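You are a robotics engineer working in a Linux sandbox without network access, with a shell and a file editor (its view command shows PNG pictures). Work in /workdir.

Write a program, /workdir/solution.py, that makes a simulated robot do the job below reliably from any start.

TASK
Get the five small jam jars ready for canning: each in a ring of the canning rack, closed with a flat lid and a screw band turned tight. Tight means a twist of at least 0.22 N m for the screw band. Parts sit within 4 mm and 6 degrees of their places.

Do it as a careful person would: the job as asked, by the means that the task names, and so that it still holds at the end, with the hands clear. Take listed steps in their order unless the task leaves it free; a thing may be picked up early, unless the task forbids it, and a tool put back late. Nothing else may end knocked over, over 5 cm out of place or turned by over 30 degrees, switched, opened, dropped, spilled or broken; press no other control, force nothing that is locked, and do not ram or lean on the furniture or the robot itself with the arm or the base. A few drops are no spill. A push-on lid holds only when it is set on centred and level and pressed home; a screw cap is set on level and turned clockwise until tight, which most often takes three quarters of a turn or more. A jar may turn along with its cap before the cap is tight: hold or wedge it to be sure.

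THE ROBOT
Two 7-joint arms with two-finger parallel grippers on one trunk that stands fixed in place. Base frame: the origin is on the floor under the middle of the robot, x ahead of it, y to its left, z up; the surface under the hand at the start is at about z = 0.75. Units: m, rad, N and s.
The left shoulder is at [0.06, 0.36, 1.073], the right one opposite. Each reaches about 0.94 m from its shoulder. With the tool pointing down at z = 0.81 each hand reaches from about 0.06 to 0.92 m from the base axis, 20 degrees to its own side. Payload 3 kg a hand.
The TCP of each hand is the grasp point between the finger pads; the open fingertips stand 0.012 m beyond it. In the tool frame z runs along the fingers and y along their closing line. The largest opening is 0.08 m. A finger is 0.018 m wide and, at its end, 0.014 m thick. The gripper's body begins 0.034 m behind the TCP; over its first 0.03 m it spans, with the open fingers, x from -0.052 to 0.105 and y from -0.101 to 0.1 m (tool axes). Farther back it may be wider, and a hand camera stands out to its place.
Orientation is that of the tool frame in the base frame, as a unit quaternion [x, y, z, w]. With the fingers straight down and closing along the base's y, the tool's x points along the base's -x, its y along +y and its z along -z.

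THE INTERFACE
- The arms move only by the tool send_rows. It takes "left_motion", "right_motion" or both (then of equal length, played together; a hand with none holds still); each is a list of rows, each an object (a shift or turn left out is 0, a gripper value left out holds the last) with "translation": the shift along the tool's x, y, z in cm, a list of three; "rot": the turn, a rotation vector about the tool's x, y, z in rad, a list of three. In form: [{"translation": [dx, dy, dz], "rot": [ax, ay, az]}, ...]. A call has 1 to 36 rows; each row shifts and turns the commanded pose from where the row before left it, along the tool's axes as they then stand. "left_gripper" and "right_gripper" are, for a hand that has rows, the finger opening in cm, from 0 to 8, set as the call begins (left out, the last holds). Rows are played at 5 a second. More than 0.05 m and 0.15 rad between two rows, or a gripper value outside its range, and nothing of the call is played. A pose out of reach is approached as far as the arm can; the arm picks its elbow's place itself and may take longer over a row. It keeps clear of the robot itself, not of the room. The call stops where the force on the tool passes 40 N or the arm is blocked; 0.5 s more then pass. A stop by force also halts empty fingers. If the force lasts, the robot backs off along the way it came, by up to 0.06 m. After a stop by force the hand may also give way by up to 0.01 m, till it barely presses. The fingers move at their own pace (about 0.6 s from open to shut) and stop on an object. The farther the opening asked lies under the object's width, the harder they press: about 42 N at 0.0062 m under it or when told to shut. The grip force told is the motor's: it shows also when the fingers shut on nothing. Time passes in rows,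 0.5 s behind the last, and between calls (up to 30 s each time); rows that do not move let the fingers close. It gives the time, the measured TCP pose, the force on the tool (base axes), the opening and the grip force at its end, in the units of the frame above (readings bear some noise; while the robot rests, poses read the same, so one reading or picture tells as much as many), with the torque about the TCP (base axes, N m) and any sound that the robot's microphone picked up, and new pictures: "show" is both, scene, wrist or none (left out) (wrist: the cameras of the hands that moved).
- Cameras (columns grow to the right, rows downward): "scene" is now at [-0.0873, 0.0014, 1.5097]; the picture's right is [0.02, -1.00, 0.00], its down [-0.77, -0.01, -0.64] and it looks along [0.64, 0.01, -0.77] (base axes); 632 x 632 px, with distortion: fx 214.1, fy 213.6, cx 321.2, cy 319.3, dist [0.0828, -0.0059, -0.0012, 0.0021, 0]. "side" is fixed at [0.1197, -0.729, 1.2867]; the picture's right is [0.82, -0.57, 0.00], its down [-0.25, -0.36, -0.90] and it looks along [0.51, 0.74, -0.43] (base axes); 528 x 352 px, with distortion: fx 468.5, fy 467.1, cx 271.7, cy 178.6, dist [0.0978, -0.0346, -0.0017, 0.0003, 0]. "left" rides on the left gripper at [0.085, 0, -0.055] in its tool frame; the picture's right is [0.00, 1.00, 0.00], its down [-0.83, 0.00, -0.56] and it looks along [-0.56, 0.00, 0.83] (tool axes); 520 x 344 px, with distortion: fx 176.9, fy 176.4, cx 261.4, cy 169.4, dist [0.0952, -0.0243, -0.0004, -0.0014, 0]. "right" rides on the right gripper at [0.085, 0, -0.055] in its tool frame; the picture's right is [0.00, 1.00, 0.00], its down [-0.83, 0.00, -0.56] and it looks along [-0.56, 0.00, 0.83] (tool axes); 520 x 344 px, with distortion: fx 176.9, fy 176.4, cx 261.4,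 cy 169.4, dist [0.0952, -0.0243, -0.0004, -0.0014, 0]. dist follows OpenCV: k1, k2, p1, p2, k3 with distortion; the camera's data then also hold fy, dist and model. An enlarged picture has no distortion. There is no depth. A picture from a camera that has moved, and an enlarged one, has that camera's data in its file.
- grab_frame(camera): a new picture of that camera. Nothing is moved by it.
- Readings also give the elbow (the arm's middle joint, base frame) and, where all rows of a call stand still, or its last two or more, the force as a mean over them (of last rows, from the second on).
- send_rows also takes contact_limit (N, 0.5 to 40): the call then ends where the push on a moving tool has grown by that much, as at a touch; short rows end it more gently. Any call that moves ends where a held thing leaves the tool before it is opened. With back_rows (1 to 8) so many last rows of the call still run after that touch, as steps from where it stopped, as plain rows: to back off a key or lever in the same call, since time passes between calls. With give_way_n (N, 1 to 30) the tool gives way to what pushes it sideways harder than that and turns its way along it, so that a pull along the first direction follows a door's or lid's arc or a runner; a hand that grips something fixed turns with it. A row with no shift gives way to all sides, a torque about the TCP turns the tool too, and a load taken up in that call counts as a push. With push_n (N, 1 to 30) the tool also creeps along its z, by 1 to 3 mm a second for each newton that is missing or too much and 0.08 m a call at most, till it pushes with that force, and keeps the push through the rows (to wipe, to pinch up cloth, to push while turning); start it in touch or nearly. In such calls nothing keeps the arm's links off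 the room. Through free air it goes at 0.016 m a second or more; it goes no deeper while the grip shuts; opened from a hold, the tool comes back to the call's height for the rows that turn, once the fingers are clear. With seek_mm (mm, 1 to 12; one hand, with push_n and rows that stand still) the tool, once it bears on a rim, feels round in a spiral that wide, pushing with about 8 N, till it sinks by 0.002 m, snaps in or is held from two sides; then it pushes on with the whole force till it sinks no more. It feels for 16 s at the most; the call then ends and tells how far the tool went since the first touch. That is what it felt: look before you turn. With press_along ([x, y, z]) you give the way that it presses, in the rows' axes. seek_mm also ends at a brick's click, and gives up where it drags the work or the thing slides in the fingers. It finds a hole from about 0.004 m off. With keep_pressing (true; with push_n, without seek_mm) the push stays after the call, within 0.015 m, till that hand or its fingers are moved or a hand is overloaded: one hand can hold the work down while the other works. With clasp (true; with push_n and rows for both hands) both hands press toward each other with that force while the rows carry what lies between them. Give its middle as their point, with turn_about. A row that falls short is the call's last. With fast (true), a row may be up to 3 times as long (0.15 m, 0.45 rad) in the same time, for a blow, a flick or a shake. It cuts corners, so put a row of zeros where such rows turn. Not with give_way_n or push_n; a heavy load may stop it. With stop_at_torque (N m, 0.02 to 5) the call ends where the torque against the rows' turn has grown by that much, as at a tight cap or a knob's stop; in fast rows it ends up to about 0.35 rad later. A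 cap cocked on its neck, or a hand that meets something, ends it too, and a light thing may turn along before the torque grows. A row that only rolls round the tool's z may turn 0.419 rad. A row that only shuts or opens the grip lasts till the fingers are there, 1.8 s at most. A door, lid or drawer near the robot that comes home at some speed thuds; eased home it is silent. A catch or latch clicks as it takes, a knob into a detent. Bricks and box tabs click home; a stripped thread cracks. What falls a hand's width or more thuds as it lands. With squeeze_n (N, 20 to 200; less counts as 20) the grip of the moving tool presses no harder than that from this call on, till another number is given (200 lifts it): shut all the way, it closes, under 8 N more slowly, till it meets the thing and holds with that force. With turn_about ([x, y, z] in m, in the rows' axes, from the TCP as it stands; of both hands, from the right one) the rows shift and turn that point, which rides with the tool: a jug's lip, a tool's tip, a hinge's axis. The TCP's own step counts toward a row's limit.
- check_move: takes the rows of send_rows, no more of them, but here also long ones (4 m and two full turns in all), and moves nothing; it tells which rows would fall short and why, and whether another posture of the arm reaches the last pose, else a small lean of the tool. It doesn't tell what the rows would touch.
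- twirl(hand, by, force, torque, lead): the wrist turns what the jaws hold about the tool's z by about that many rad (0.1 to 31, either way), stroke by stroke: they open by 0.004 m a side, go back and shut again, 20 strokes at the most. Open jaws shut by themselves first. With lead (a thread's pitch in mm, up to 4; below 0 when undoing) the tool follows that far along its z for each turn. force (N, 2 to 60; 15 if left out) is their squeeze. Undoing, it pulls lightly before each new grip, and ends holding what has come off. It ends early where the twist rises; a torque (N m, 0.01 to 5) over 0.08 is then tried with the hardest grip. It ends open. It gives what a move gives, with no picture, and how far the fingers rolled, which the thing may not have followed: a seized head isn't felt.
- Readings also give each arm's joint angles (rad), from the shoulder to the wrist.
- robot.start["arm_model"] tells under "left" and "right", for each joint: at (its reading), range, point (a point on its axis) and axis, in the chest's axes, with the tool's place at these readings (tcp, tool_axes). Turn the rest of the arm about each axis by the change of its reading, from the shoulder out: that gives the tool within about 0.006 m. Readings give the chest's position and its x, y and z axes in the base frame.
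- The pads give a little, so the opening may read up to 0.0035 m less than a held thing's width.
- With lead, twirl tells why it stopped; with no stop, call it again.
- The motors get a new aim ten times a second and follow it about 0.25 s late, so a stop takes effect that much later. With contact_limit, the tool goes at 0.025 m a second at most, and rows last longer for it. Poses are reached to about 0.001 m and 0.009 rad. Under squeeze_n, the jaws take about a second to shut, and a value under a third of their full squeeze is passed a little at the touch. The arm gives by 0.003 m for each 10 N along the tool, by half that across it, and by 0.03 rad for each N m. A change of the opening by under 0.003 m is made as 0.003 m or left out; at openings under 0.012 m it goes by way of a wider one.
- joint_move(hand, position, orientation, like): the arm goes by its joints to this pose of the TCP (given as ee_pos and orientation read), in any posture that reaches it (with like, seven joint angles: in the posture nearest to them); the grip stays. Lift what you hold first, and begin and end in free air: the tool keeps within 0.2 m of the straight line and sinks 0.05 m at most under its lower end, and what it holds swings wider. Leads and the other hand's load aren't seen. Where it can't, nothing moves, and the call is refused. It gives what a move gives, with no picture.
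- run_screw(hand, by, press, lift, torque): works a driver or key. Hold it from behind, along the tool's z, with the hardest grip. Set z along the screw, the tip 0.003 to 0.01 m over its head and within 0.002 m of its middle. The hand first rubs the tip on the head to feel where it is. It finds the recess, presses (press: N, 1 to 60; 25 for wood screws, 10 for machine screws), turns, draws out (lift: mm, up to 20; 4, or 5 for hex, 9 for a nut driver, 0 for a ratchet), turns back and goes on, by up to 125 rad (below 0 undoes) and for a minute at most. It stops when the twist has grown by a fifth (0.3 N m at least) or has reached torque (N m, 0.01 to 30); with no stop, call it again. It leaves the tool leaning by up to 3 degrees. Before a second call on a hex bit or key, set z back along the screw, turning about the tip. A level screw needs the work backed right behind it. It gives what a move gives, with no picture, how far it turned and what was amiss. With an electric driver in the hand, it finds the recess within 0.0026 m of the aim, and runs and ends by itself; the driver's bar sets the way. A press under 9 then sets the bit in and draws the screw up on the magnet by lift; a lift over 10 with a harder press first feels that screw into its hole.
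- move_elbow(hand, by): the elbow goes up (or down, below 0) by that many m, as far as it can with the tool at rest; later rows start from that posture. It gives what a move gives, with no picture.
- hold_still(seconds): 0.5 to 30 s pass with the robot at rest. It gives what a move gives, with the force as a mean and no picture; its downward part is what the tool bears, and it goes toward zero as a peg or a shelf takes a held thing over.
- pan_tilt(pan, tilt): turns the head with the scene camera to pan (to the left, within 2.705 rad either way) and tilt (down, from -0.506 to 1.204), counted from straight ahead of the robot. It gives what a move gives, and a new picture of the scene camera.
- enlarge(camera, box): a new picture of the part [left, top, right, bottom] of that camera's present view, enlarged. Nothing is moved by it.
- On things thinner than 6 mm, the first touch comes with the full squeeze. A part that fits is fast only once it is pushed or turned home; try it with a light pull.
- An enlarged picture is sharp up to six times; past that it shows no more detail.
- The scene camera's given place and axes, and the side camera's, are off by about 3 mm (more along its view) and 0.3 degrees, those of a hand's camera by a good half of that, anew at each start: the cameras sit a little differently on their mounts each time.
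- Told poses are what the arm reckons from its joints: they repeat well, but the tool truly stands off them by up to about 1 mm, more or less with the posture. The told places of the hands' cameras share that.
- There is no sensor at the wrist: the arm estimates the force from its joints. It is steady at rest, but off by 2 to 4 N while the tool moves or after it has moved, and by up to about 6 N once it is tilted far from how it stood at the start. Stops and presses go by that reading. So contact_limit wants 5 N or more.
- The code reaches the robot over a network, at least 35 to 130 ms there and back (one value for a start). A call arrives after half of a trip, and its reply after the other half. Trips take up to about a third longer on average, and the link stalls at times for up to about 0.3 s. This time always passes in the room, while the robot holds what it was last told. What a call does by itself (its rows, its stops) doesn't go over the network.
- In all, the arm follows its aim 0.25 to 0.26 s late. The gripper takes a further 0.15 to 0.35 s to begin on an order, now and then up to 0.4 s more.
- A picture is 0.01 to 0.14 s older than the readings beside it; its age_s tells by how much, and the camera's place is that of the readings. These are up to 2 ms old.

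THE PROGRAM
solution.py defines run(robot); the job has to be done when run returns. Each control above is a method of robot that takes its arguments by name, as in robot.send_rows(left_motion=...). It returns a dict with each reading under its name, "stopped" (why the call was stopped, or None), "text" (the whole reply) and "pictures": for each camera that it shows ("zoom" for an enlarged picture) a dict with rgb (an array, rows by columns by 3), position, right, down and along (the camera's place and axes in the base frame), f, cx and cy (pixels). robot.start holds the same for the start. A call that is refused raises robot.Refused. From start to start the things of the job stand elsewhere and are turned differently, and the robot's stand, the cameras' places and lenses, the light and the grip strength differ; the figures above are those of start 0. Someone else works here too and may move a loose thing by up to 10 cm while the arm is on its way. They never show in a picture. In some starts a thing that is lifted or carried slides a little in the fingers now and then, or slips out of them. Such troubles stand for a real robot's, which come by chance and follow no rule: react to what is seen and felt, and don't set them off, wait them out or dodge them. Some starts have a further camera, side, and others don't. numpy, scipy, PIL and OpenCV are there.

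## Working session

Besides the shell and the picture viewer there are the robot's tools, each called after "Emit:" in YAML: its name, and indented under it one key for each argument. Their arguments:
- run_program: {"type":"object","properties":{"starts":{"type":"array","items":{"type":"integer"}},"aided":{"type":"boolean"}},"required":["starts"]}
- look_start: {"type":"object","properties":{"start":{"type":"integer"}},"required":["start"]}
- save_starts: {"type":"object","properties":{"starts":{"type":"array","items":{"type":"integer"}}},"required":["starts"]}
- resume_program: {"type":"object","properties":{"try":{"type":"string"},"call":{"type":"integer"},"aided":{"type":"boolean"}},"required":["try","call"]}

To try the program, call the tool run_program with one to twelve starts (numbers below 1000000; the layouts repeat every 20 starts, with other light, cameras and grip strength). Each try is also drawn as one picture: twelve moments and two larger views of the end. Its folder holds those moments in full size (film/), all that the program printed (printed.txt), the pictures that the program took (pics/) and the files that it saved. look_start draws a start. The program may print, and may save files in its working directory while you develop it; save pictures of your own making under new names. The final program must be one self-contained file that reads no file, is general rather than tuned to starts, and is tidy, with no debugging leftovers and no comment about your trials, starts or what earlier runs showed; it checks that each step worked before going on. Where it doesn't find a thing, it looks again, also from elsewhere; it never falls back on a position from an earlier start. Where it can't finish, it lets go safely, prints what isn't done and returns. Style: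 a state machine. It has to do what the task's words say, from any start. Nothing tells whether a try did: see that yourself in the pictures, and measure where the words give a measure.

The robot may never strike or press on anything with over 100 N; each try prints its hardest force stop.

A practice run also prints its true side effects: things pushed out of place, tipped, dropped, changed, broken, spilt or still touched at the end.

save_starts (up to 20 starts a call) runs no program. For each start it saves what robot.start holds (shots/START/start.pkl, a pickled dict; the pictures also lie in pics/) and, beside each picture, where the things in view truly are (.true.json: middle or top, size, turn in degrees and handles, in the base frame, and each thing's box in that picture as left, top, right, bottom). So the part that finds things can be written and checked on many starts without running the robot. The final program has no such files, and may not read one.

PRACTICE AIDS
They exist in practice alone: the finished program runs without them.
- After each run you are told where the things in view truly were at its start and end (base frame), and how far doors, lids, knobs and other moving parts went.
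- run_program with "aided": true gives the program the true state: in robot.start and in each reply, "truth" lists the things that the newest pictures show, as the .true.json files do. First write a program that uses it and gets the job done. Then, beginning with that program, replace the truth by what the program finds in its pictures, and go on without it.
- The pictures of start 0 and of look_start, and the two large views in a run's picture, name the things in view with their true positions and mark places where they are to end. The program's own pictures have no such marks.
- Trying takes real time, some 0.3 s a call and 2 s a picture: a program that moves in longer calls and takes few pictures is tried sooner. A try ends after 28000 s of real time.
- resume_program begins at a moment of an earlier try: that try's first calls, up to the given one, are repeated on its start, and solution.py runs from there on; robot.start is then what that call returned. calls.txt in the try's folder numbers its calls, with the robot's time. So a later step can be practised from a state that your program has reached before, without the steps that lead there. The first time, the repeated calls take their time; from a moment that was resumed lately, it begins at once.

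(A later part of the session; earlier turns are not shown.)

```bash
cd /workdir; wc -l src/*.py; cat src/a_head.py src/b_vision.py
```

```text
  100 src/a_head.py
  191 src/b_vision.py
  157 src/c_survey.py
   48 src/d_close.py
  177 src/e_hand.py
  494 src/f_job.py
 1167 total
"""Closes five jam jars with lid and screw band and stands them in the canning rack.

Each jar is brought to a free spot on the table, gets its lid and band there, is tightened
between both hands and then goes into the farthest free ring.  The head camera finds the
things, the hand cameras measure them.  Units are m, rad, N and s in the base frame.
"""
import itertools
from collections import Counter
from dataclasses import dataclass

import cv2
import numpy as np
from scipy.spatial.transform import Rotation

# The workplace.  A part's own frame lies in the middle of its underside, z along its axis.
TABLE = 0.75
BOARD = TABLE + 0.012
LID_STAND = BOARD + 0.017
JARS = 5
JAR_RADIUS, JAR_HEIGHT, CLOSED_HEIGHT = 0.028, 0.074, 0.0775
THREAD_PITCH = 0.005
LID_RADIUS, LID_HEIGHT, LID_SEAT = 0.024, 0.004, 0.072
BAND_RADIUS, BAND_HEIGHT, BAND_SEAT = 0.0275, 0.015, 0.0625
RACK_RADIUS, RACK_FLOOR, RING_TOP, RING_CIRCLE = 0.112, 0.003, 0.025, 0.074

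EYE = np.eye(3)
UP = EYE[2]
DEG = np.pi / 180


# ---------------------------------------------------------------- geometry

def turn(vector):
    return Rotation.from_rotvec(vector).as_matrix()


def turn_between(R0, R1):
    """The rotation vector that takes R0 to R1, in R0's axes."""
    return Rotation.from_matrix(R0.T @ R1).as_rotvec()


def norm(v):
    return np.linalg.norm(v, axis=-1)


def unit(v):
    return v / (norm(v)[..., None] + 1e-12)


def level(angle):
    return np.array([np.cos(angle), np.sin(angle), 0.0])


def bearing(v):
    return np.arctan2(v[1], v[0])


def at_height(p, z):
    return np.array([p[0], p[1], z])


def swing(a, b):
    """The shortest rotation that takes direction a to direction b."""
    axis = np.cross(a, b)
    return turn(unit(axis) * np.arctan2(norm(axis), a @ b))


def ramp(x, low, high):
    return np.clip((x - low) / (high - low), 0, 1)


def steps(count, whole=2 * np.pi):
    return np.arange(count) * whole / count


@dataclass(eq=False)
class Pose:
    p: np.ndarray
    R: np.ndarray
    quality: float = 0.0

    @property
    def axis(self):
        return self.R[:, 2]

    @property
    def tilt(self):
        return np.arccos(np.clip(self.axis[2], -1, 1))

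    def point(self, height):
        return self.p + height * self.axis

    def moved(self, shift):
        return Pose(self.p + shift, self.R, self.quality)

    def then(self, other):
        return Pose(self.p + self.R @ other.p, self.R @ other.R, other.quality)

    def inverse(self):
        return Pose(-self.R.T @ self.p, self.R.T, self.quality)


# ---------------------------------------------------------------- outlines of the parts
# An outline takes the camera's place in the part's frame and gives the visible curves as
# rows of (point, tangent, kind of curve).

EDGE, BRIGHT_LINE = 0, 1


def circle(radius, z, count=48, middle=0.0, turns=1.0, rise=0.0, kind=EDGE):
    a = np.arange(int(count * turns)) * 2 * np.pi / count
    out = np.c_[np.cos(a), np.sin(a), 0 * a]
    points = middle + radius * out + np.outer(z + rise * a / (2 * np.pi), UP)
    return np.c_[points, np.cross(UP, out), 0 * a + kind]


def facing(curve, eye):
    return np.sum(np.cross(curve[:, 3:6], UP) * unit(eye - curve[:, :3]), axis=1)


def near_side(curve, eye):
    return curve[facing(curve, eye) > 0.15]


def flanks(radius, low, high, count, eye):
    spread = np.arccos(min(1.0, radius / norm(eye[:2])))
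    return np.array([[*(radius * level(bearing(eye) + side * spread) + z * UP), *UP, EDGE]
                     for side in (-1, 1) for z in np.linspace(low, high, count)])


def around(radius, first=0.0):
    return [radius * level(a + first) for a in steps(JARS)]


def jar_mouth(eye):
    """The white thread, without the part of it that the jam hides."""
    thread = circle(0.0233, 0.0638, 72, turns=1.4, rise=THREAD_PITCH, kind=BRIGHT_LINE)
    toward, climb = facing(thread, eye), unit(eye - thread[:, :3])[:, 2]
    over_jam = thread[:, 2] + 0.002 * climb / np.maximum(-toward, 1e-3) > 0.0675
    return thread[(toward > 0) | (over_jam & (climb > 0.2))]


def jar_body(eye):
    return np.vstack([flanks(JAR_RADIUS, 0.005, 0.052, 20, eye), near_side(circle(0.027, 0.002), eye)])


def jar_side(eye):
    return np.vstack([jar_mouth(eye), jar_body(eye), flanks(0.0225, 0.062, 0.073, 4, eye)])


def lid_top(eye):
    return np.vstack([circle(LID_RADIUS, LID_HEIGHT, 64), circle(0.01895, LID_HEIGHT, 32),
                      circle(0.0169, 0.0033, 24), circle(0.0068, 0.0042, 8)])


def band_top(eye):
    return np.vstack([circle(0.0261, BAND_HEIGHT, 64), circle(0.0203, BAND_HEIGHT, 64),
                      near_side(circle(0.0271, 0.001), eye)])


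def rack_plate(eye):
    holes = [0.0] + around(0.030, np.pi / JARS) + around(0.094, np.pi / JARS)
    return np.vstack([circle(RACK_RADIUS, RACK_FLOOR, 96)] + [circle(0.0057, RACK_FLOOR, 10, h) for h in holes])


# How far a fit may move from its guess: x, y, z and the turns about x, y, z.
FLAT = (0.1, 0.1, 0.02, 1e-6, 1e-6, 1e-6)
TILTED = (0.1, 0.1, 0.02, 0.3, 0.3, 1e-6)
SWIVELLED = (0.1, 0.1, 0.003, 1e-6, 1e-6, 1.0)
FAINT = 0.02
LEANS = [turn(16 * DEG * level(a)) for a in steps(8)]


# ---------------------------------------------------------------- pictures

def blur(image, sigma):
    return cv2.GaussianBlur(image, (0, 0), sigma)


class View:
    """An undistorted picture with its camera, in which outlines are found."""

    def __init__(self, picture, shift=0.0):
        self.rgb = picture["rgb"].astype(np.float32)
        self.eye = np.array(picture["position"]) + shift
        self.axes = Rotation.from_matrix([picture["right"], picture["down"], picture["along"]]).as_matrix()
        self.focus = picture["f"]
        self.middle = np.array([picture["cx"], picture["cy"]])
        self.light = blur(self.rgb.mean(axis=2), 8) + 8
        red, green, blue = np.log(blur(self.rgb, 1) + 6).transpose(2, 0, 1)
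        self.hue, self.warmth = red - 2 * green + blue, red - blue
        self.tensors = {}

    def project(self, points):
        d = (points - self.eye) @ self.axes.T
        return self.middle + self.focus * d[..., :2] / np.maximum(d[..., 2:], 1e-3)

    def on_plane(self, pixel, z):
        ray = np.r_[(pixel - self.middle) / self.focus, 1] @ self.axes
        return self.eye + ray * (z - self.eye[2]) / ray[2]

    @staticmethod
    def sample(image, pixels):
        grid = pixels.reshape(-1, pixels.shape[-2], 2).astype(np.float32)
        return cv2.remap(image, grid, None, cv2.INTER_LINEAR).reshape(pixels.shape[:-1] + image.shape[2:])

    def tensor(self, kind, sigma):
        """The local line or edge contrast as a 2 x 2 tensor for each pixel."""
        key = (kind, round(sigma, 1))
        if key not in self.tensors:
            if kind == BRIGHT_LINE:
                blue = blur(self.rgb[..., 2], sigma) * sigma ** 2 / 4
                parts = [-cv2.Sobel(blue, -1, *order) / self.light for order in ((2, 0), (1, 1), (0, 2))]
            else:
                soft = blur(self.rgb, sigma) * np.hypot(sigma, 1) / 8
                gx, gy = (cv2.Sobel(soft, -1, *order) / self.light[..., None] for order in ((1, 0), (0, 1)))
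                parts = [(a * b).mean(axis=2) for a, b in ((gx, gx), (gx, gy), (gy, gy))]
            self.tensors[key] = np.dstack(parts).astype(np.float32)
        return self.tensors[key]

    def contrast(self, pixels, normals, kinds, per_mm, coarse=False):
        """How strongly a curve with these normals shows at these pixels."""
        result = np.zeros(pixels.shape[:-1])
        for kind in np.unique(kinds):
            chosen = kinds == kind
            width = (0.8 if coarse else 0.5) if kind == BRIGHT_LINE else (0.6 if coarse else 0.2)
            t = self.sample(self.tensor(kind, max(0.8, round(width * per_mm * 4) / 4)), pixels[..., chosen, :])
            nx, ny = normals[chosen].T
            across = t[..., 0] * nx * nx + 2 * t[..., 1] * nx * ny + t[..., 2] * ny * ny
            along = abs(t[..., 0] + t[..., 2] - across)
            result[..., chosen] = across - along if kind == BRIGHT_LINE else np.sqrt(abs(across)) - np.sqrt(along)
        return np.maximum(result, 0)

    def curves(self, outline, pose):
        rows = outline(pose.R.T @ (self.eye - pose.p))
        points = rows[:, :3] @ pose.R.T + pose.p
        pixels = self.project(points)
        tangents = unit(self.project(points + 1e-4 * rows[:, 3:6] @ pose.R.T) - pixels)
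        per_mm = self.focus / max((points.mean(axis=0) - self.eye) @ self.axes[2], 0.03) / 1000
        return points, pixels, tangents[:, ::-1] * [1, -1], rows[:, 6], per_mm

    def search(self, outline, guess, span):
        """Slides the outline about level, and gives the pose where it shows best."""
        points, _, normals, kinds, per_mm = self.curves(outline, guess)
        line = np.linspace(-span, span, 2 * int(span / 0.0015) + 1)
        shifts = np.stack(np.meshgrid(line, line, [0.0]), axis=-1).reshape(-1, 3)
        c = self.contrast(self.project(points[::2] + shifts[:, None]), normals[::2], kinds[::2], per_mm, True)
        scores = (c / (c + 3 * FAINT)).mean(axis=1)
        return Pose(guess.p + shifts[scores.argmax()], guess.R, scores.max())

    def refine(self, outline, pose, freedom):
        """Draws the outline onto the curves next to it; the quality is the share that lies on them."""
        stiffness, moved = 1 / np.square(freedom), np.zeros(6)
        for reach_mm in (2.5, 2.5, 2, 1.5, 1.5, 1, 1, 0.7, 0.7):
            points, pixels, normals, kinds, per_mm = self.curves(outline, pose)
            d = np.linspace(-1, 1, 21) * max(reach_mm * per_mm, 2)
            c = self.contrast(pixels + d[:, None, None] * normals, normals, kinds, per_mm)
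            i = np.arange(len(points))
            k = np.clip((c / (c + 4 * FAINT) * np.exp(-(d / d[-1]) ** 2)[:, None]).argmax(axis=0), 1, 19)
            for _ in range(3):
                k = np.clip(k + np.argmax([c[k - 1, i], c[k, i], c[k + 1, i]], axis=0) - 1, 1, 19)
            before, peak, after = c[k - 1, i], c[k, i], c[k + 1, i]
            found = peak >= np.maximum(before, after)
            bend = np.minimum(2 * (before - 2 * peak + after), -1e-9)
            offset = d[k] + found * (d[1] - d[0]) * (before - after) / bend
            weight = found * peak / (peak + FAINT) / (1 + (offset / (0.35 * d[-1])) ** 2) ** 2
            pivot = points.mean(axis=0)
            ways = [*EYE] + [np.cross(axis, points - pivot) for axis in EYE]
            J = np.array([np.sum((self.project(points + 1e-5 * way) - pixels) * normals, axis=1) for way in ways]) / 1e-5
            step = np.linalg.solve((J * weight) @ J.T + np.diag(stiffness), J @ (weight * offset) - stiffness * moved)
            moved += step
            Q = turn(step[3:])
            pose = Pose(pivot + Q @ (pose.p - pivot) + step[:3], Q @ pose.R, weight.mean())
        return pose

    def locate(self, outline, guesses, span, freedom, keep=4):
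        found = sorted((self.search(outline, guess, span) for guess in guesses), key=lambda f: -f.quality)
        return best(self.refine(outline, f, freedom) for f in found[:keep])


def best(poses):
    return max(poses, key=lambda pose: pose.quality)


def centred(middle, height, turns):
    """Poses of a part of this height with its middle at this point."""
    return [Pose(middle - R[:, 2] * height / 2, R) for R in turns]


def spun(turns, count):
    return [R @ turn(a * UP) for R in turns for a in steps(count)]
```

```bash
cd /workdir; cat src/c_survey.py src/d_close.py
```

```text
# ---------------------------------------------------------------- the survey of the table

def stitch(pictures):
    """One picture from overlapping enlargements of the same camera."""
    focus, size, middle = 1000.0, (1600, 600), (800.0, 270.0)
    total = count = 0
    for picture in pictures:
        k = focus / picture["f"]
        warp = np.array([[k, 0, middle[0] - k * picture["cx"]], [0, k, middle[1] - k * picture["cy"]]])
        inside = np.pad(np.ones(np.subtract(picture["rgb"].shape[:2], 4), np.float32), 2)
        weight = blur(cv2.warpAffine(inside, warp, size), 2)[..., None] ** 4 + 1e-9
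        total += weight * cv2.warpAffine(picture["rgb"].astype(np.float32), warp, size, borderMode=cv2.BORDER_REPLICATE)
        count += weight
    return dict(pictures[0], rgb=total / count, f=focus, cx=middle[0], cy=middle[1])


def ring_places(rack):
    return [rack.p + rack.R @ (middle + RACK_FLOOR * UP) for middle in around(RING_CIRCLE)]


class Survey:
    """Where the things lie, to about a centimetre, as the head camera shows them."""

    XS, YS = np.arange(0.33, 0.97, 0.003), np.arange(-0.72, 0.75, 0.003)

    def __init__(self, view, known_rack=None):
        self.view = view
        front = view.project(self.ground(TABLE)[(abs(self.YS) < 0.35)][:, self.XS < 0.48])
        hue = view.hue - np.median(view.sample(view.hue, front))
        warmth = view.warmth - np.median(view.sample(view.warmth, front))
        self.jam, self.gold, self.steel = ramp(hue, 0.15, 0.5), ramp(-hue, 0.45, 0.85), ramp(-warmth, 0.15, 0.55)
        self.unexplained = self.find_table()
        self.board, self.board_half = self.find_board()
        self.rack = self.find_rack(known_rack)
        self.racked = [place for place in ring_places(self.rack) if self.holds_closed_jar(place)]
        for place in self.racked:
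            self.explain(place, JAR_RADIUS + 0.008, CLOSED_HEIGHT + 0.005)
        self.jars = list(self.find_jars())
        self.explain(self.rack.p, RACK_RADIUS + 0.005, RING_TOP)
        self.bands = list(self.find_bands())
        self.lids = list(self.find_lids())

    def ground(self, z):
        return np.stack(np.meshgrid(self.XS, self.YS, [z]), axis=-1)[:, :, 0]

    def from_above(self, points):
        return np.log(self.view.sample(self.view.rgb, self.view.project(points)) + 6)

    def find_table(self):
        """The part of the picture between the table's two ends."""
        flat = self.from_above(self.ground(TABLE))
        change = cv2.dilate(norm(flat[4:] - flat[:-4]), np.ones((5, 1)))
        ends = self.YS[2:-2][np.percentile(change, 35, axis=1) > 0.2]
        left, right = min(ends[ends > 0.3], default=self.YS[-1]), max(ends[ends < -0.3], default=self.YS[0])
        corners = np.array([[x, y, TABLE] for x in (0.28, 1.04) for y in (left + 0.01, right - 0.01)])
        mask = np.zeros_like(self.jam)
        return cv2.fillConvexPoly(mask, cv2.convexHull(self.view.project(corners).astype(np.int32)), 1)

    def find_board(self):
        """The light rectangle on the table, as its pose and its half sides."""
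        def sides(profile, places):
            rise = profile[4:] - profile[:-4]
            strength = np.triu(rise[:, None] - rise, 50)
            return places[2:-2][list(np.unravel_index(strength.argmax(), strength.shape))], strength.max()

        tries = []
        for angle in np.arange(-8, 8.5) * DEG:
            R = turn(angle * UP)
            points = self.ground(BOARD) @ R.T
            green = self.from_above(points)[..., 1]
            xs, sharpness = sides(np.median(green[abs(self.YS) < 0.3], axis=0), self.XS)
            across = (self.XS > xs[0]) & (self.XS < xs[1])
            if across.any():
                on_table = self.view.sample(self.unexplained, self.view.project(points[:, across])).min(axis=1) > 0
                on_table &= np.roll(on_table, 12) & np.roll(on_table, -12)
                ys, _ = sides(np.percentile(green[on_table][:, across], 75, axis=1), self.YS[on_table])
                tries.append((sharpness, Pose(R @ [xs.mean(), ys.mean(), 0], R), np.array([np.ptp(xs), np.ptp(ys)]) / 2))
        return max(tries, key=lambda t: t[0], default=(0, Pose(np.zeros(3), EYE), np.zeros(2)))[1:]

    def off_board(self, points):
        """The distance from the board's rim, below 0 on the board."""
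        d = abs((points - self.board.p) @ self.board.R)[..., :2] - self.board_half
        return norm(np.maximum(d, 0)) + np.minimum(d.max(axis=-1), 0)

    def floor(self, p):
        return BOARD if self.off_board(p) < 0 else TABLE

    def explain(self, base, radius, height):
        """Takes the picture of an upright cylinder out of the further search."""
        rim = np.vstack([circle(radius, z, 24, base)[:, :3] for z in (0, height)])
        cv2.fillConvexPoly(self.unexplained, cv2.convexHull(self.view.project(rim).astype(np.int32)), 0)

    def blobs(self, colour, sigma, least, most=9):
        for _ in range(most):
            _, peak, _, pixel = cv2.minMaxLoc(blur(colour * self.unexplained, sigma))
            if peak < least:
                return
            yield np.array(pixel, float)
            cv2.circle(self.unexplained, pixel, sigma, 0, -1)

    def seen_at(self, pixel, height):
        """The point that shows at this pixel, so high over the table or the board."""
        floor = self.floor(self.view.on_plane(pixel, BOARD + height))
        return self.view.on_plane(pixel, floor + height)

    def find_rack(self, known):
        turns = [turn(a * UP) for a in steps(12, 2 * np.pi / JARS)]
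        if known is not None:
            rack = self.view.locate(rack_plate, [Pose(at_height(known.p, BOARD), known.R)], 0.02, SWIVELLED)
            if rack.quality > 0.25:
                return rack
        pixel = cv2.minMaxLoc(blur((self.steel - cv2.blur(self.steel, (351, 351))) * self.unexplained, 40))[3]
        middle = self.view.search(lambda eye: circle(RACK_RADIUS, RACK_FLOOR),
                                  Pose(self.view.on_plane(np.array(pixel), BOARD), EYE), 0.08).p
        return self.view.locate(rack_plate, [Pose(middle, R) for R in turns], 0.006, SWIVELLED)

    def holds_closed_jar(self, place):
        band = self.view.locate(band_top, [Pose(place + BAND_SEAT * UP, EYE)], 0.005, FLAT)
        wall = near_side(circle(BAND_RADIUS, BAND_SEAT + 0.007, middle=place), self.view.eye)
        return band.quality > 0.3 and self.view.sample(self.gold, self.view.project(wall[:, :3])).mean() > 0.3

    def find_jars(self):
        """Upright open jars come with their fit, all others with their middle alone."""
        for pixel in self.blobs(self.jam, 12, 0.22):
            guesses = centred(self.seen_at(pixel, 0.055) - 0.018 * UP, JAR_HEIGHT, spun([EYE], 4))
            jar = self.view.locate(jar_mouth, guesses, 0.03, (0.1, 0.1, 0.001, 1e-6, 1e-6, 1e-6), keep=2)
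            inside = self.view.project(circle(0.012, 0.0675, 12, jar.p)[:, :3])
            if jar.quality > 0.33 and self.view.sample(self.jam * self.unexplained, inside).mean() > 0.6:
                self.explain(jar.p, JAR_RADIUS + 0.005, JAR_HEIGHT + 0.003)
                yield jar
                continue
            rows, columns = np.indices(self.jam.shape)
            for _ in range(3):
                weight = self.jam * self.unexplained * (np.hypot(columns - pixel[0], rows - pixel[1]) < 48)
                pixel = np.array([np.sum(weight * columns), np.sum(weight * rows)]) / weight.sum()
            middle = self.seen_at(pixel, 0.035)
            self.explain(middle - 0.025 * UP, 0.048, 0.05)
            yield Pose(middle - 0.035 * UP, EYE)

    def find_bands(self):
        for pixel in self.blobs(self.gold, 14, 0.12):
            middle = self.seen_at(pixel, BAND_HEIGHT / 2)
            band = self.view.locate(band_top, centred(middle, BAND_HEIGHT, [EYE] + LEANS), 0.027,
                                    (0.1, 0.1, 0.001, 0.2, 0.2, 1e-6))
            self.explain(band.p if band.quality > 0.22 else middle, BAND_RADIUS + 0.006, BAND_HEIGHT + 0.002)
            if band.quality > 0.22:
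                yield band

    def find_lids(self):
        for pixel in self.blobs(self.steel - cv2.blur(self.steel * self.unexplained, (121, 121)), 10, 0.25):
            lid = self.view.locate(lambda eye: circle(LID_RADIUS, LID_HEIGHT), [Pose(self.view.on_plane(pixel, LID_STAND), EYE)], 0.015,
                                   (0.1, 0.1, 0.001, 1e-6, 1e-6, 1e-6))
            self.explain(lid.p, LID_RADIUS + 0.006, LID_HEIGHT)
            if lid.quality > 0.22:
                yield lid


# ---------------------------------------------------------------- close looks with a hand camera

SEEN = 0.33   # the least quality of a fit that counts as found
SURE = 0.55   # a fit this good ends the search for other explanations


def on_floors(p, floors, turns=(EYE,)):
    return [Pose(at_height(p, z), R) for z in floors for R in turns]


def find_lid(view, guess, span=0.035):
    return view.locate(lid_top, on_floors(guess.p, (LID_STAND, BOARD, TABLE)), span, TILTED)


def find_band(view, guess, span=0.03):
    band = view.locate(band_top, on_floors(guess.p, (BOARD, TABLE)), span, TILTED)
    if band.quality < SURE:
        middle = at_height(guess.point(BAND_HEIGHT / 2), TABLE + 0.015)
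        band = best([band, view.locate(band_top, centred(middle, BAND_HEIGHT, LEANS), span, TILTED)])
    return band


def find_open_jar(view, guess, span=0.03):
    middle = guess.point(JAR_HEIGHT / 2)
    lying = [turn(a * UP) @ turn(np.pi / 2 * EYE[1]) for a in steps(36)]
    attempts = (
        (jar_mouth, on_floors(middle, (BOARD, TABLE), spun([EYE], 6)), TILTED),
        (jar_mouth, centred(at_height(middle, TABLE + 0.043), JAR_HEIGHT, spun(LEANS, 4)), TILTED),
        (jar_side, centred(at_height(middle, TABLE + JAR_RADIUS), JAR_HEIGHT, spun(lying, 4)), SWIVELLED))
    jar = Pose(guess.p, guess.R)
    for outline, guesses, freedom in attempts:
        if jar.quality < SURE:
            jar = best([jar, view.locate(outline, guesses, span, freedom, keep=8)])
    return jar


def with_thread_start(view, jar):
    """The fit with the thread's ends in their places, which makes its height exact."""
    screwed = (Pose(jar.point(THREAD_PITCH * a / (2 * np.pi)), jar.R @ turn(a * UP)) for a in steps(18) - np.pi)
    return best(view.refine(jar_mouth, pose, FLAT) for pose in screwed)


def find_near(view, outline, guess, span=0.006, rises=(0.0,)):
    """A part that is about where it is expected, but may have shifted or tipped."""
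    tips = [EYE] + [turn(8 * DEG * level(a)) for a in steps(4)]
    return view.locate(outline, [Pose(guess.p + z * UP, R @ guess.R) for z in rises for R in tips], span, TILTED)
```

```bash
cd /workdir; cat src/e_hand.py; cat dev.py; cat build.sh
```

```text
# ---------------------------------------------------------------- the hands

DOWN = np.diag([-1.0, 1.0, -1.0])
FINGERTIP = 0.012
MAX_OPENING = 0.08
MAX_STRETCH = 0.705     # from the shoulder to the wrist
MAX_ROLL = 150 * DEG    # of the last joint, from the middle of its range
GIVE = 0.0003           # m for each N along the tool


class Trouble(Exception):
    """A step did not work out.  The job goes on from a new survey."""


def hand_points(opening):
    """Points on the outside of the fingers, the gripper's body, its camera and the wrist."""
    product = itertools.product
    fingers = [(x, side * (opening / 2 + out), z) for x, side in product((-0.01, 0.01), (-1, 1))
               for out, z in ((0, FINGERTIP), (0.014, FINGERTIP), (0.021, -0.01), (0.027, -0.03))]
    body = product((-0.032, 0, 0.032), np.linspace(-0.101, 0.101, 9), (-0.034, -0.09))
    back = product((-0.052,), (-0.04, 0, 0.04), (-0.04, -0.064))
    camera = product((0.06, 0.085, 0.105), (-0.02, 0.02), (-0.034, -0.075))
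    wrist = [circle(radius, z, 12)[:, :3] for radius, z in ((0.055, -0.13), (0.06, -0.17), (0.075, -0.22))]
    return np.vstack([fingers, list(body), list(back), list(camera)] + wrist)


def grip_in_part(height, spin, tilt):
    """The tool in a round part's frame.  A tilt above 0 raises the camera."""
    return Pose(height * UP, turn(spin * UP) @ turn(tilt * EYE[1]) @ DOWN)


class Hand:
    """One arm with its gripper and camera."""

    def __init__(self, robot, side, readings):
        self.robot, self.side, self.readings = robot, side, readings
        self.sign = 1 if side == "left" else -1
        self.shoulder = np.array([0.06, self.sign * 0.36, 1.073])
        self.home = Pose(np.array([0.32, self.sign * 0.58, 1.0]), DOWN)
        picture = robot.start["pictures"][side]
        self.lens = {key: picture[key] for key in ("f", "cx", "cy")}
        self.picture_size = np.array(picture["rgb"].shape[1::-1])
        axes = np.transpose([picture["right"], picture["down"], picture["along"]])
        self.camera = self.pose.inverse().then(Pose(np.array(picture["position"]), axes))
        self.camera_error = None
        self.load = None

    def reading(self, name):
        return self.readings[f"{self.side}_{name}"]

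    @property
    def pose(self):
        return Pose(np.array(self.reading("ee_pos")), Rotation.from_quat(self.reading("orientation")).as_matrix())

    @property
    def opening(self):
        return self.reading("gripper_width")

    def middle_yaw(self, p):
        return bearing(p - self.shoulder) - self.sign * 45 * DEG

    def roll(self, pose):
        """How far the last joint stands from the middle of its range, counter-clockwise from above."""
        yaw = bearing(-(swing(pose.axis, -UP) @ pose.R)[:, 0])
        return (yaw - self.middle_yaw(pose.p) + np.pi) % (2 * np.pi) - np.pi

    def upright(self, p, roll):
        return Pose(p, turn((self.middle_yaw(p) + roll) * UP) @ DOWN)

    def stretch(self, pose):
        arm = pose.point(-0.207) - self.shoulder
        along = arm @ pose.axis
        return np.hypot(along, norm(arm - along * pose.axis) - 0.088)

    def way(self, start, goal, step=0.045, turn_step=0.135):
        """Poses along a straight line that keep the last joint within its range."""
        yaws = [self.middle_yaw(pose.p) + self.roll(pose) for pose in (start, goal)]
        angle = abs(yaws[1] - yaws[0]) + np.arccos(np.clip(start.axis @ goal.axis, -1, 1))
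        count = int(max(norm(goal.p - start.p) / step, angle / turn_step)) + 1
        shares = (np.arange(count) + 0.5) / count if count > 1 else []
        return [Pose(start.p + s * (goal.p - start.p),
                     swing(-UP, unit(start.axis + s * (goal.axis - start.axis)))
                     @ turn((yaws[0] + s * (yaws[1] - yaws[0])) * UP) @ DOWN) for s in [*shares, 1.0]]

    def rows(self, goals, **pace):
        poses = [self.pose]
        for goal in goals:
            poses += self.way(poses[-1], goal, **pace)
        return [{"translation": (100 * a.R.T @ (b.p - a.p)).tolist(), "rot": turn_between(a.R, b.R).tolist()}
                for a, b in zip(poses, poses[1:])]

    def send(self, rows, opening=None, **options):
        """Plays rows and tells why they were stopped, if they were."""
        if opening is not None:
            options[f"{self.side}_gripper"] = 100 * min(opening, MAX_OPENING)
        for first in range(0, len(rows), 36):
            self.readings.update(self.robot.send_rows(**{f"{self.side}_motion": rows[first:first + 36]}, **options))
            if self.readings["stopped"]:
                break
        return self.readings["stopped"]

    def move(self, *goals, opening=None, **pace):
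        stopped = self.send(self.rows(goals, **pace), opening)
        if stopped or norm(self.pose.p - goals[-1].p) > 0.012 or norm(turn_between(self.pose.R, goals[-1].R)) > 5 * DEG:
            raise Trouble(f"the {self.side} hand did not get through: {stopped}")

    def settle(self, goal, tolerance=0.0004):
        for _ in range(4):
            if norm(self.pose.p - goal.p) < tolerance and norm(turn_between(self.pose.R, goal.R)) < 0.4 * DEG:
                return
            self.move(goal)

    def feel(self, goal, force=7, step=0.005):
        """Goes to the goal slowly and tells whether something was touched on the way."""
        return bool(self.send(self.rows([goal], step=step), contact_limit=force))

    def grip(self, opening):
        self.send([{}], opening)

    def look(self, points, margin):
        """An enlarged picture that holds these points, each with this margin around it."""
        camera = self.pose.then(self.camera)
        d = (np.atleast_2d(points) - camera.p) @ camera.R
        slope, half = d[:, :2] / d[:, 2:], margin * norm(d)[:, None] / d[:, 2:] ** 2
        low, high = self.lens["f"] * (slope - half).min(axis=0), self.lens["f"] * (slope + half).max(axis=0)
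        size = self.picture_size * np.clip(max((high - low) / self.picture_size), 0.2, 1)
        corner = np.clip([self.lens["cx"], self.lens["cy"]] + (low + high - size) / 2, 0, self.picture_size - size)
        box = [int(v) for v in (*corner, *(corner + size))]
        picture = self.robot.enlarge(camera=self.side, box=box)["pictures"]["zoom"]
        return View(picture, 0.0 if self.camera_error is None else -self.pose.R @ self.camera_error)


# ---------------------------------------------------------------- room for the hands

@dataclass(eq=False)
class Obstacle:
    p: np.ndarray
    radius: float
    top: float


class Room:
    """The things on the table as upright cylinders."""

    def __init__(self, survey, lid_stands):
        self.survey = survey
        self.obstacles = (
            [Obstacle(survey.rack.p, RACK_RADIUS, BOARD + RING_TOP)]
            + [Obstacle(p, JAR_RADIUS, p[2] + CLOSED_HEIGHT) for p in survey.racked]
            + [Obstacle(jar.p, JAR_RADIUS if jar.quality else 0.046, BOARD + CLOSED_HEIGHT) for jar in survey.jars]
            + [Obstacle(band.p, BAND_RADIUS, BOARD + BAND_HEIGHT + 0.025 * band.tilt) for band in survey.bands]
            + [Obstacle(lid.p, LID_RADIUS, LID_STAND + LID_HEIGHT) for lid in survey.lids]
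            + [Obstacle(p, 0.036, LID_STAND) for p in lid_stands])

    def remove(self, p):
        near = [o for o in self.obstacles[1:] if norm((o.p - p)[:2]) < 0.04 and o.top != LID_STAND]
        self.obstacles = [o for o in self.obstacles if o not in near]

    def add_jar(self, p):
        self.remove(p)
        self.obstacles.append(Obstacle(p, JAR_RADIUS, p[2] + CLOSED_HEIGHT + 0.008))

    def clearance(self, pose, points, apart_from=None):
        """The least gap from these points of the tool to anything but the named place's thing.

        Sideways gaps count less, as the survey knows places less well than heights; gaps to
        the table count more, as fingertips have to come close to it.
        """
        points = points @ pose.R.T + pose.p
        others = [o for o in self.obstacles if apart_from is None or o.radius == RACK_RADIUS
                  or norm((o.p - apart_from)[:2]) > 0.04]
        x, y, radius, top = np.array([[*o.p[:2], o.radius, o.top] for o in others]).T
        beside = np.hypot(points[:, :1] - x, points[:, 1:2] - y) - radius - 0.006
        board = np.maximum(self.survey.off_board(points) - 0.006, 4 * (points[:, 2] - BOARD))
        return min(np.maximum(beside, 2 * (points[:, 2:] - top)).min(), board.min(), 4 * (points[:, 2].min() - TABLE))


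# ---- development only
import pickle as _pk, time as _time, traceback as _tb
np.set_printoptions(precision=1, suppress=True, linewidth=220)
_D = dict(truth=None, n=0, pic=-1, fits=[], t=0)
def _mm(v): return np.array2string(np.array(v) * 1000, precision=1, separator=',').replace(' ', '')
class _Spy:
    def __init__(s, robot): s._r = robot; s.start = robot.start; s.Refused = robot.Refused
    def __getattr__(s, name):
        def call(**kw):
            r = getattr(s._r, name)(**kw); _D['n'] += 1
            if r.get('truth'): _D['truth'] = r['truth']
            if 'time_s' in r: _D['t'] = r['time_s']
            if name == 'enlarge': _D['pic'] += 1
            if name == 'send_rows':
                for h in ('left', 'right'):
                    if h + '_motion' in kw:
                        o = {k: (round(v, 2) if isinstance(v, float) else v) for k, v in kw.items() if not k.endswith('motion') and k != 'turn_about'}
                        snd = [l for l in r['text'].split('\n') if 'sound' in l.lower() or 'heard' in l.lower()]
                        print(f"    #{_D['n']} t{r['time_s']:.0f} {h[0]} n{len(kw[h+'_motion'])} {o or ''} p{_mm(r[h+'_ee_pos'])} F{r[h+'_contact_force']} Tz{r[h+'_torque'][2]} w{r[h+'_gripper_width']*1000:.1f} q7 {r[h+'_joint angles'][6]:.2f}", r['stopped'] or '', *snd)
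            return r
        return call
def _wrap_state(name):
    f = getattr(Job, name)
    def g(self):
        print(f"== {name} #{_D['n']} t{_D['t']:.0f}"); return f(self)
    setattr(Job, name, g)
for _n in ('survey', 'fetch_jar', 'inspect', 'put_lid', 'put_band', 'screw', 'tighten', 'rack', 'give_up'): _wrap_state(_n)
_loc = View.locate
def _locate(self, outline, guesses, span, freedom, keep=4):
    r = _loc(self, outline, guesses, span, freedom, keep)
    if self.rgb.shape[1] < 1000:
        nm = outline.__name__; key = nm.split('_')[0]; h = {'jar': 0.037, 'lid': 0.002, 'band': 0.0075, 'rack': 0.012}.get(key, 0); e = ''
        tt = [t for t in _D['truth'] or [] if key in t['name']]
        if tt:
            t = min(tt, key=lambda t: norm(r.point(h) - t['centre'])); e = f"err {_mm(r.point(h) - t['centre'])} truetilt {t['tilt']}"
        print(f"  fit pic{_D['pic']} {nm} q{r.quality:.2f} p{_mm(r.p)} tilt{r.axis[:2] / DEG} {e}")
        _D['fits'].append(dict(pic=_D['pic'], eye=self.eye, name=nm, guess=(guesses[0].p, guesses[0].R), res=(r.p, r.R, r.quality), truth=_D['truth']))
    return r
View.locate = _locate
_sv = Survey.__init__
def _survey(self, *a, **k):
    _sv(self, *a, **k)
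    print(f"  survey pic{_D['pic']} rack{_mm(self.rack.p[:2])} q{self.rack.quality:.2f} racked{len(self.racked)}", *(f"{n}:" + ' '.join(f"({x.p[0]:.2f},{x.p[1]:.2f} q{x.quality:.2f})" for x in getattr(self, n)) for n in ('jars', 'bands', 'lids')))
Survey.__init__ = _survey
_plan = Job.plan
def _plan2(self, hands, part, *a, **k):
    p = _plan(self, hands, part, *a, **k); print(f"  plan {part.name} {p.hand.side} tilt{p.tilt/DEG:.0f} roll{p.hand.roll(p.pose)/DEG:.0f} cost{p.cost:.2f} stretch{p.hand.stretch(p.pose):.3f}"); return p
Job.plan = _plan2
_ih = Job.in_hand
def _ih2(self, hand, *a, **k):
    b = hand.load.in_hand; _ih(self, hand, *a, **k); c = hand.load.in_hand
    print(f"  inhand {hand.load.part.name} p{_mm(c.p)} was{_mm(b.p)} tilt{(c.axis - b.axis) / DEG}")
Job.in_hand = _ih2
_cal = Job.calibrate
def _cal2(self, hand):
    new = hand.camera_error is None; _cal(self, hand)
    if new: print('  calib', hand.side, _mm(hand.camera_error))
Job.calibrate = _cal2
MAX_TROUBLES = DEV_TROUBLES = 2
def run(robot):
    t0 = _time.time()
    try: Job(_Spy(robot)).run()
    except Exception: print(_tb.format_exc())
    _pk.dump(_D['fits'], open('fits.pkl', 'wb'))
    print('\n' * 40); print('end', _D['n'], _D['t'], round(_time.time() - t0))
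#!/bin/sh
cd /workdir && cat src/[a-y]_*.py > sol.py && cat sol.py $1 > solution.py
```

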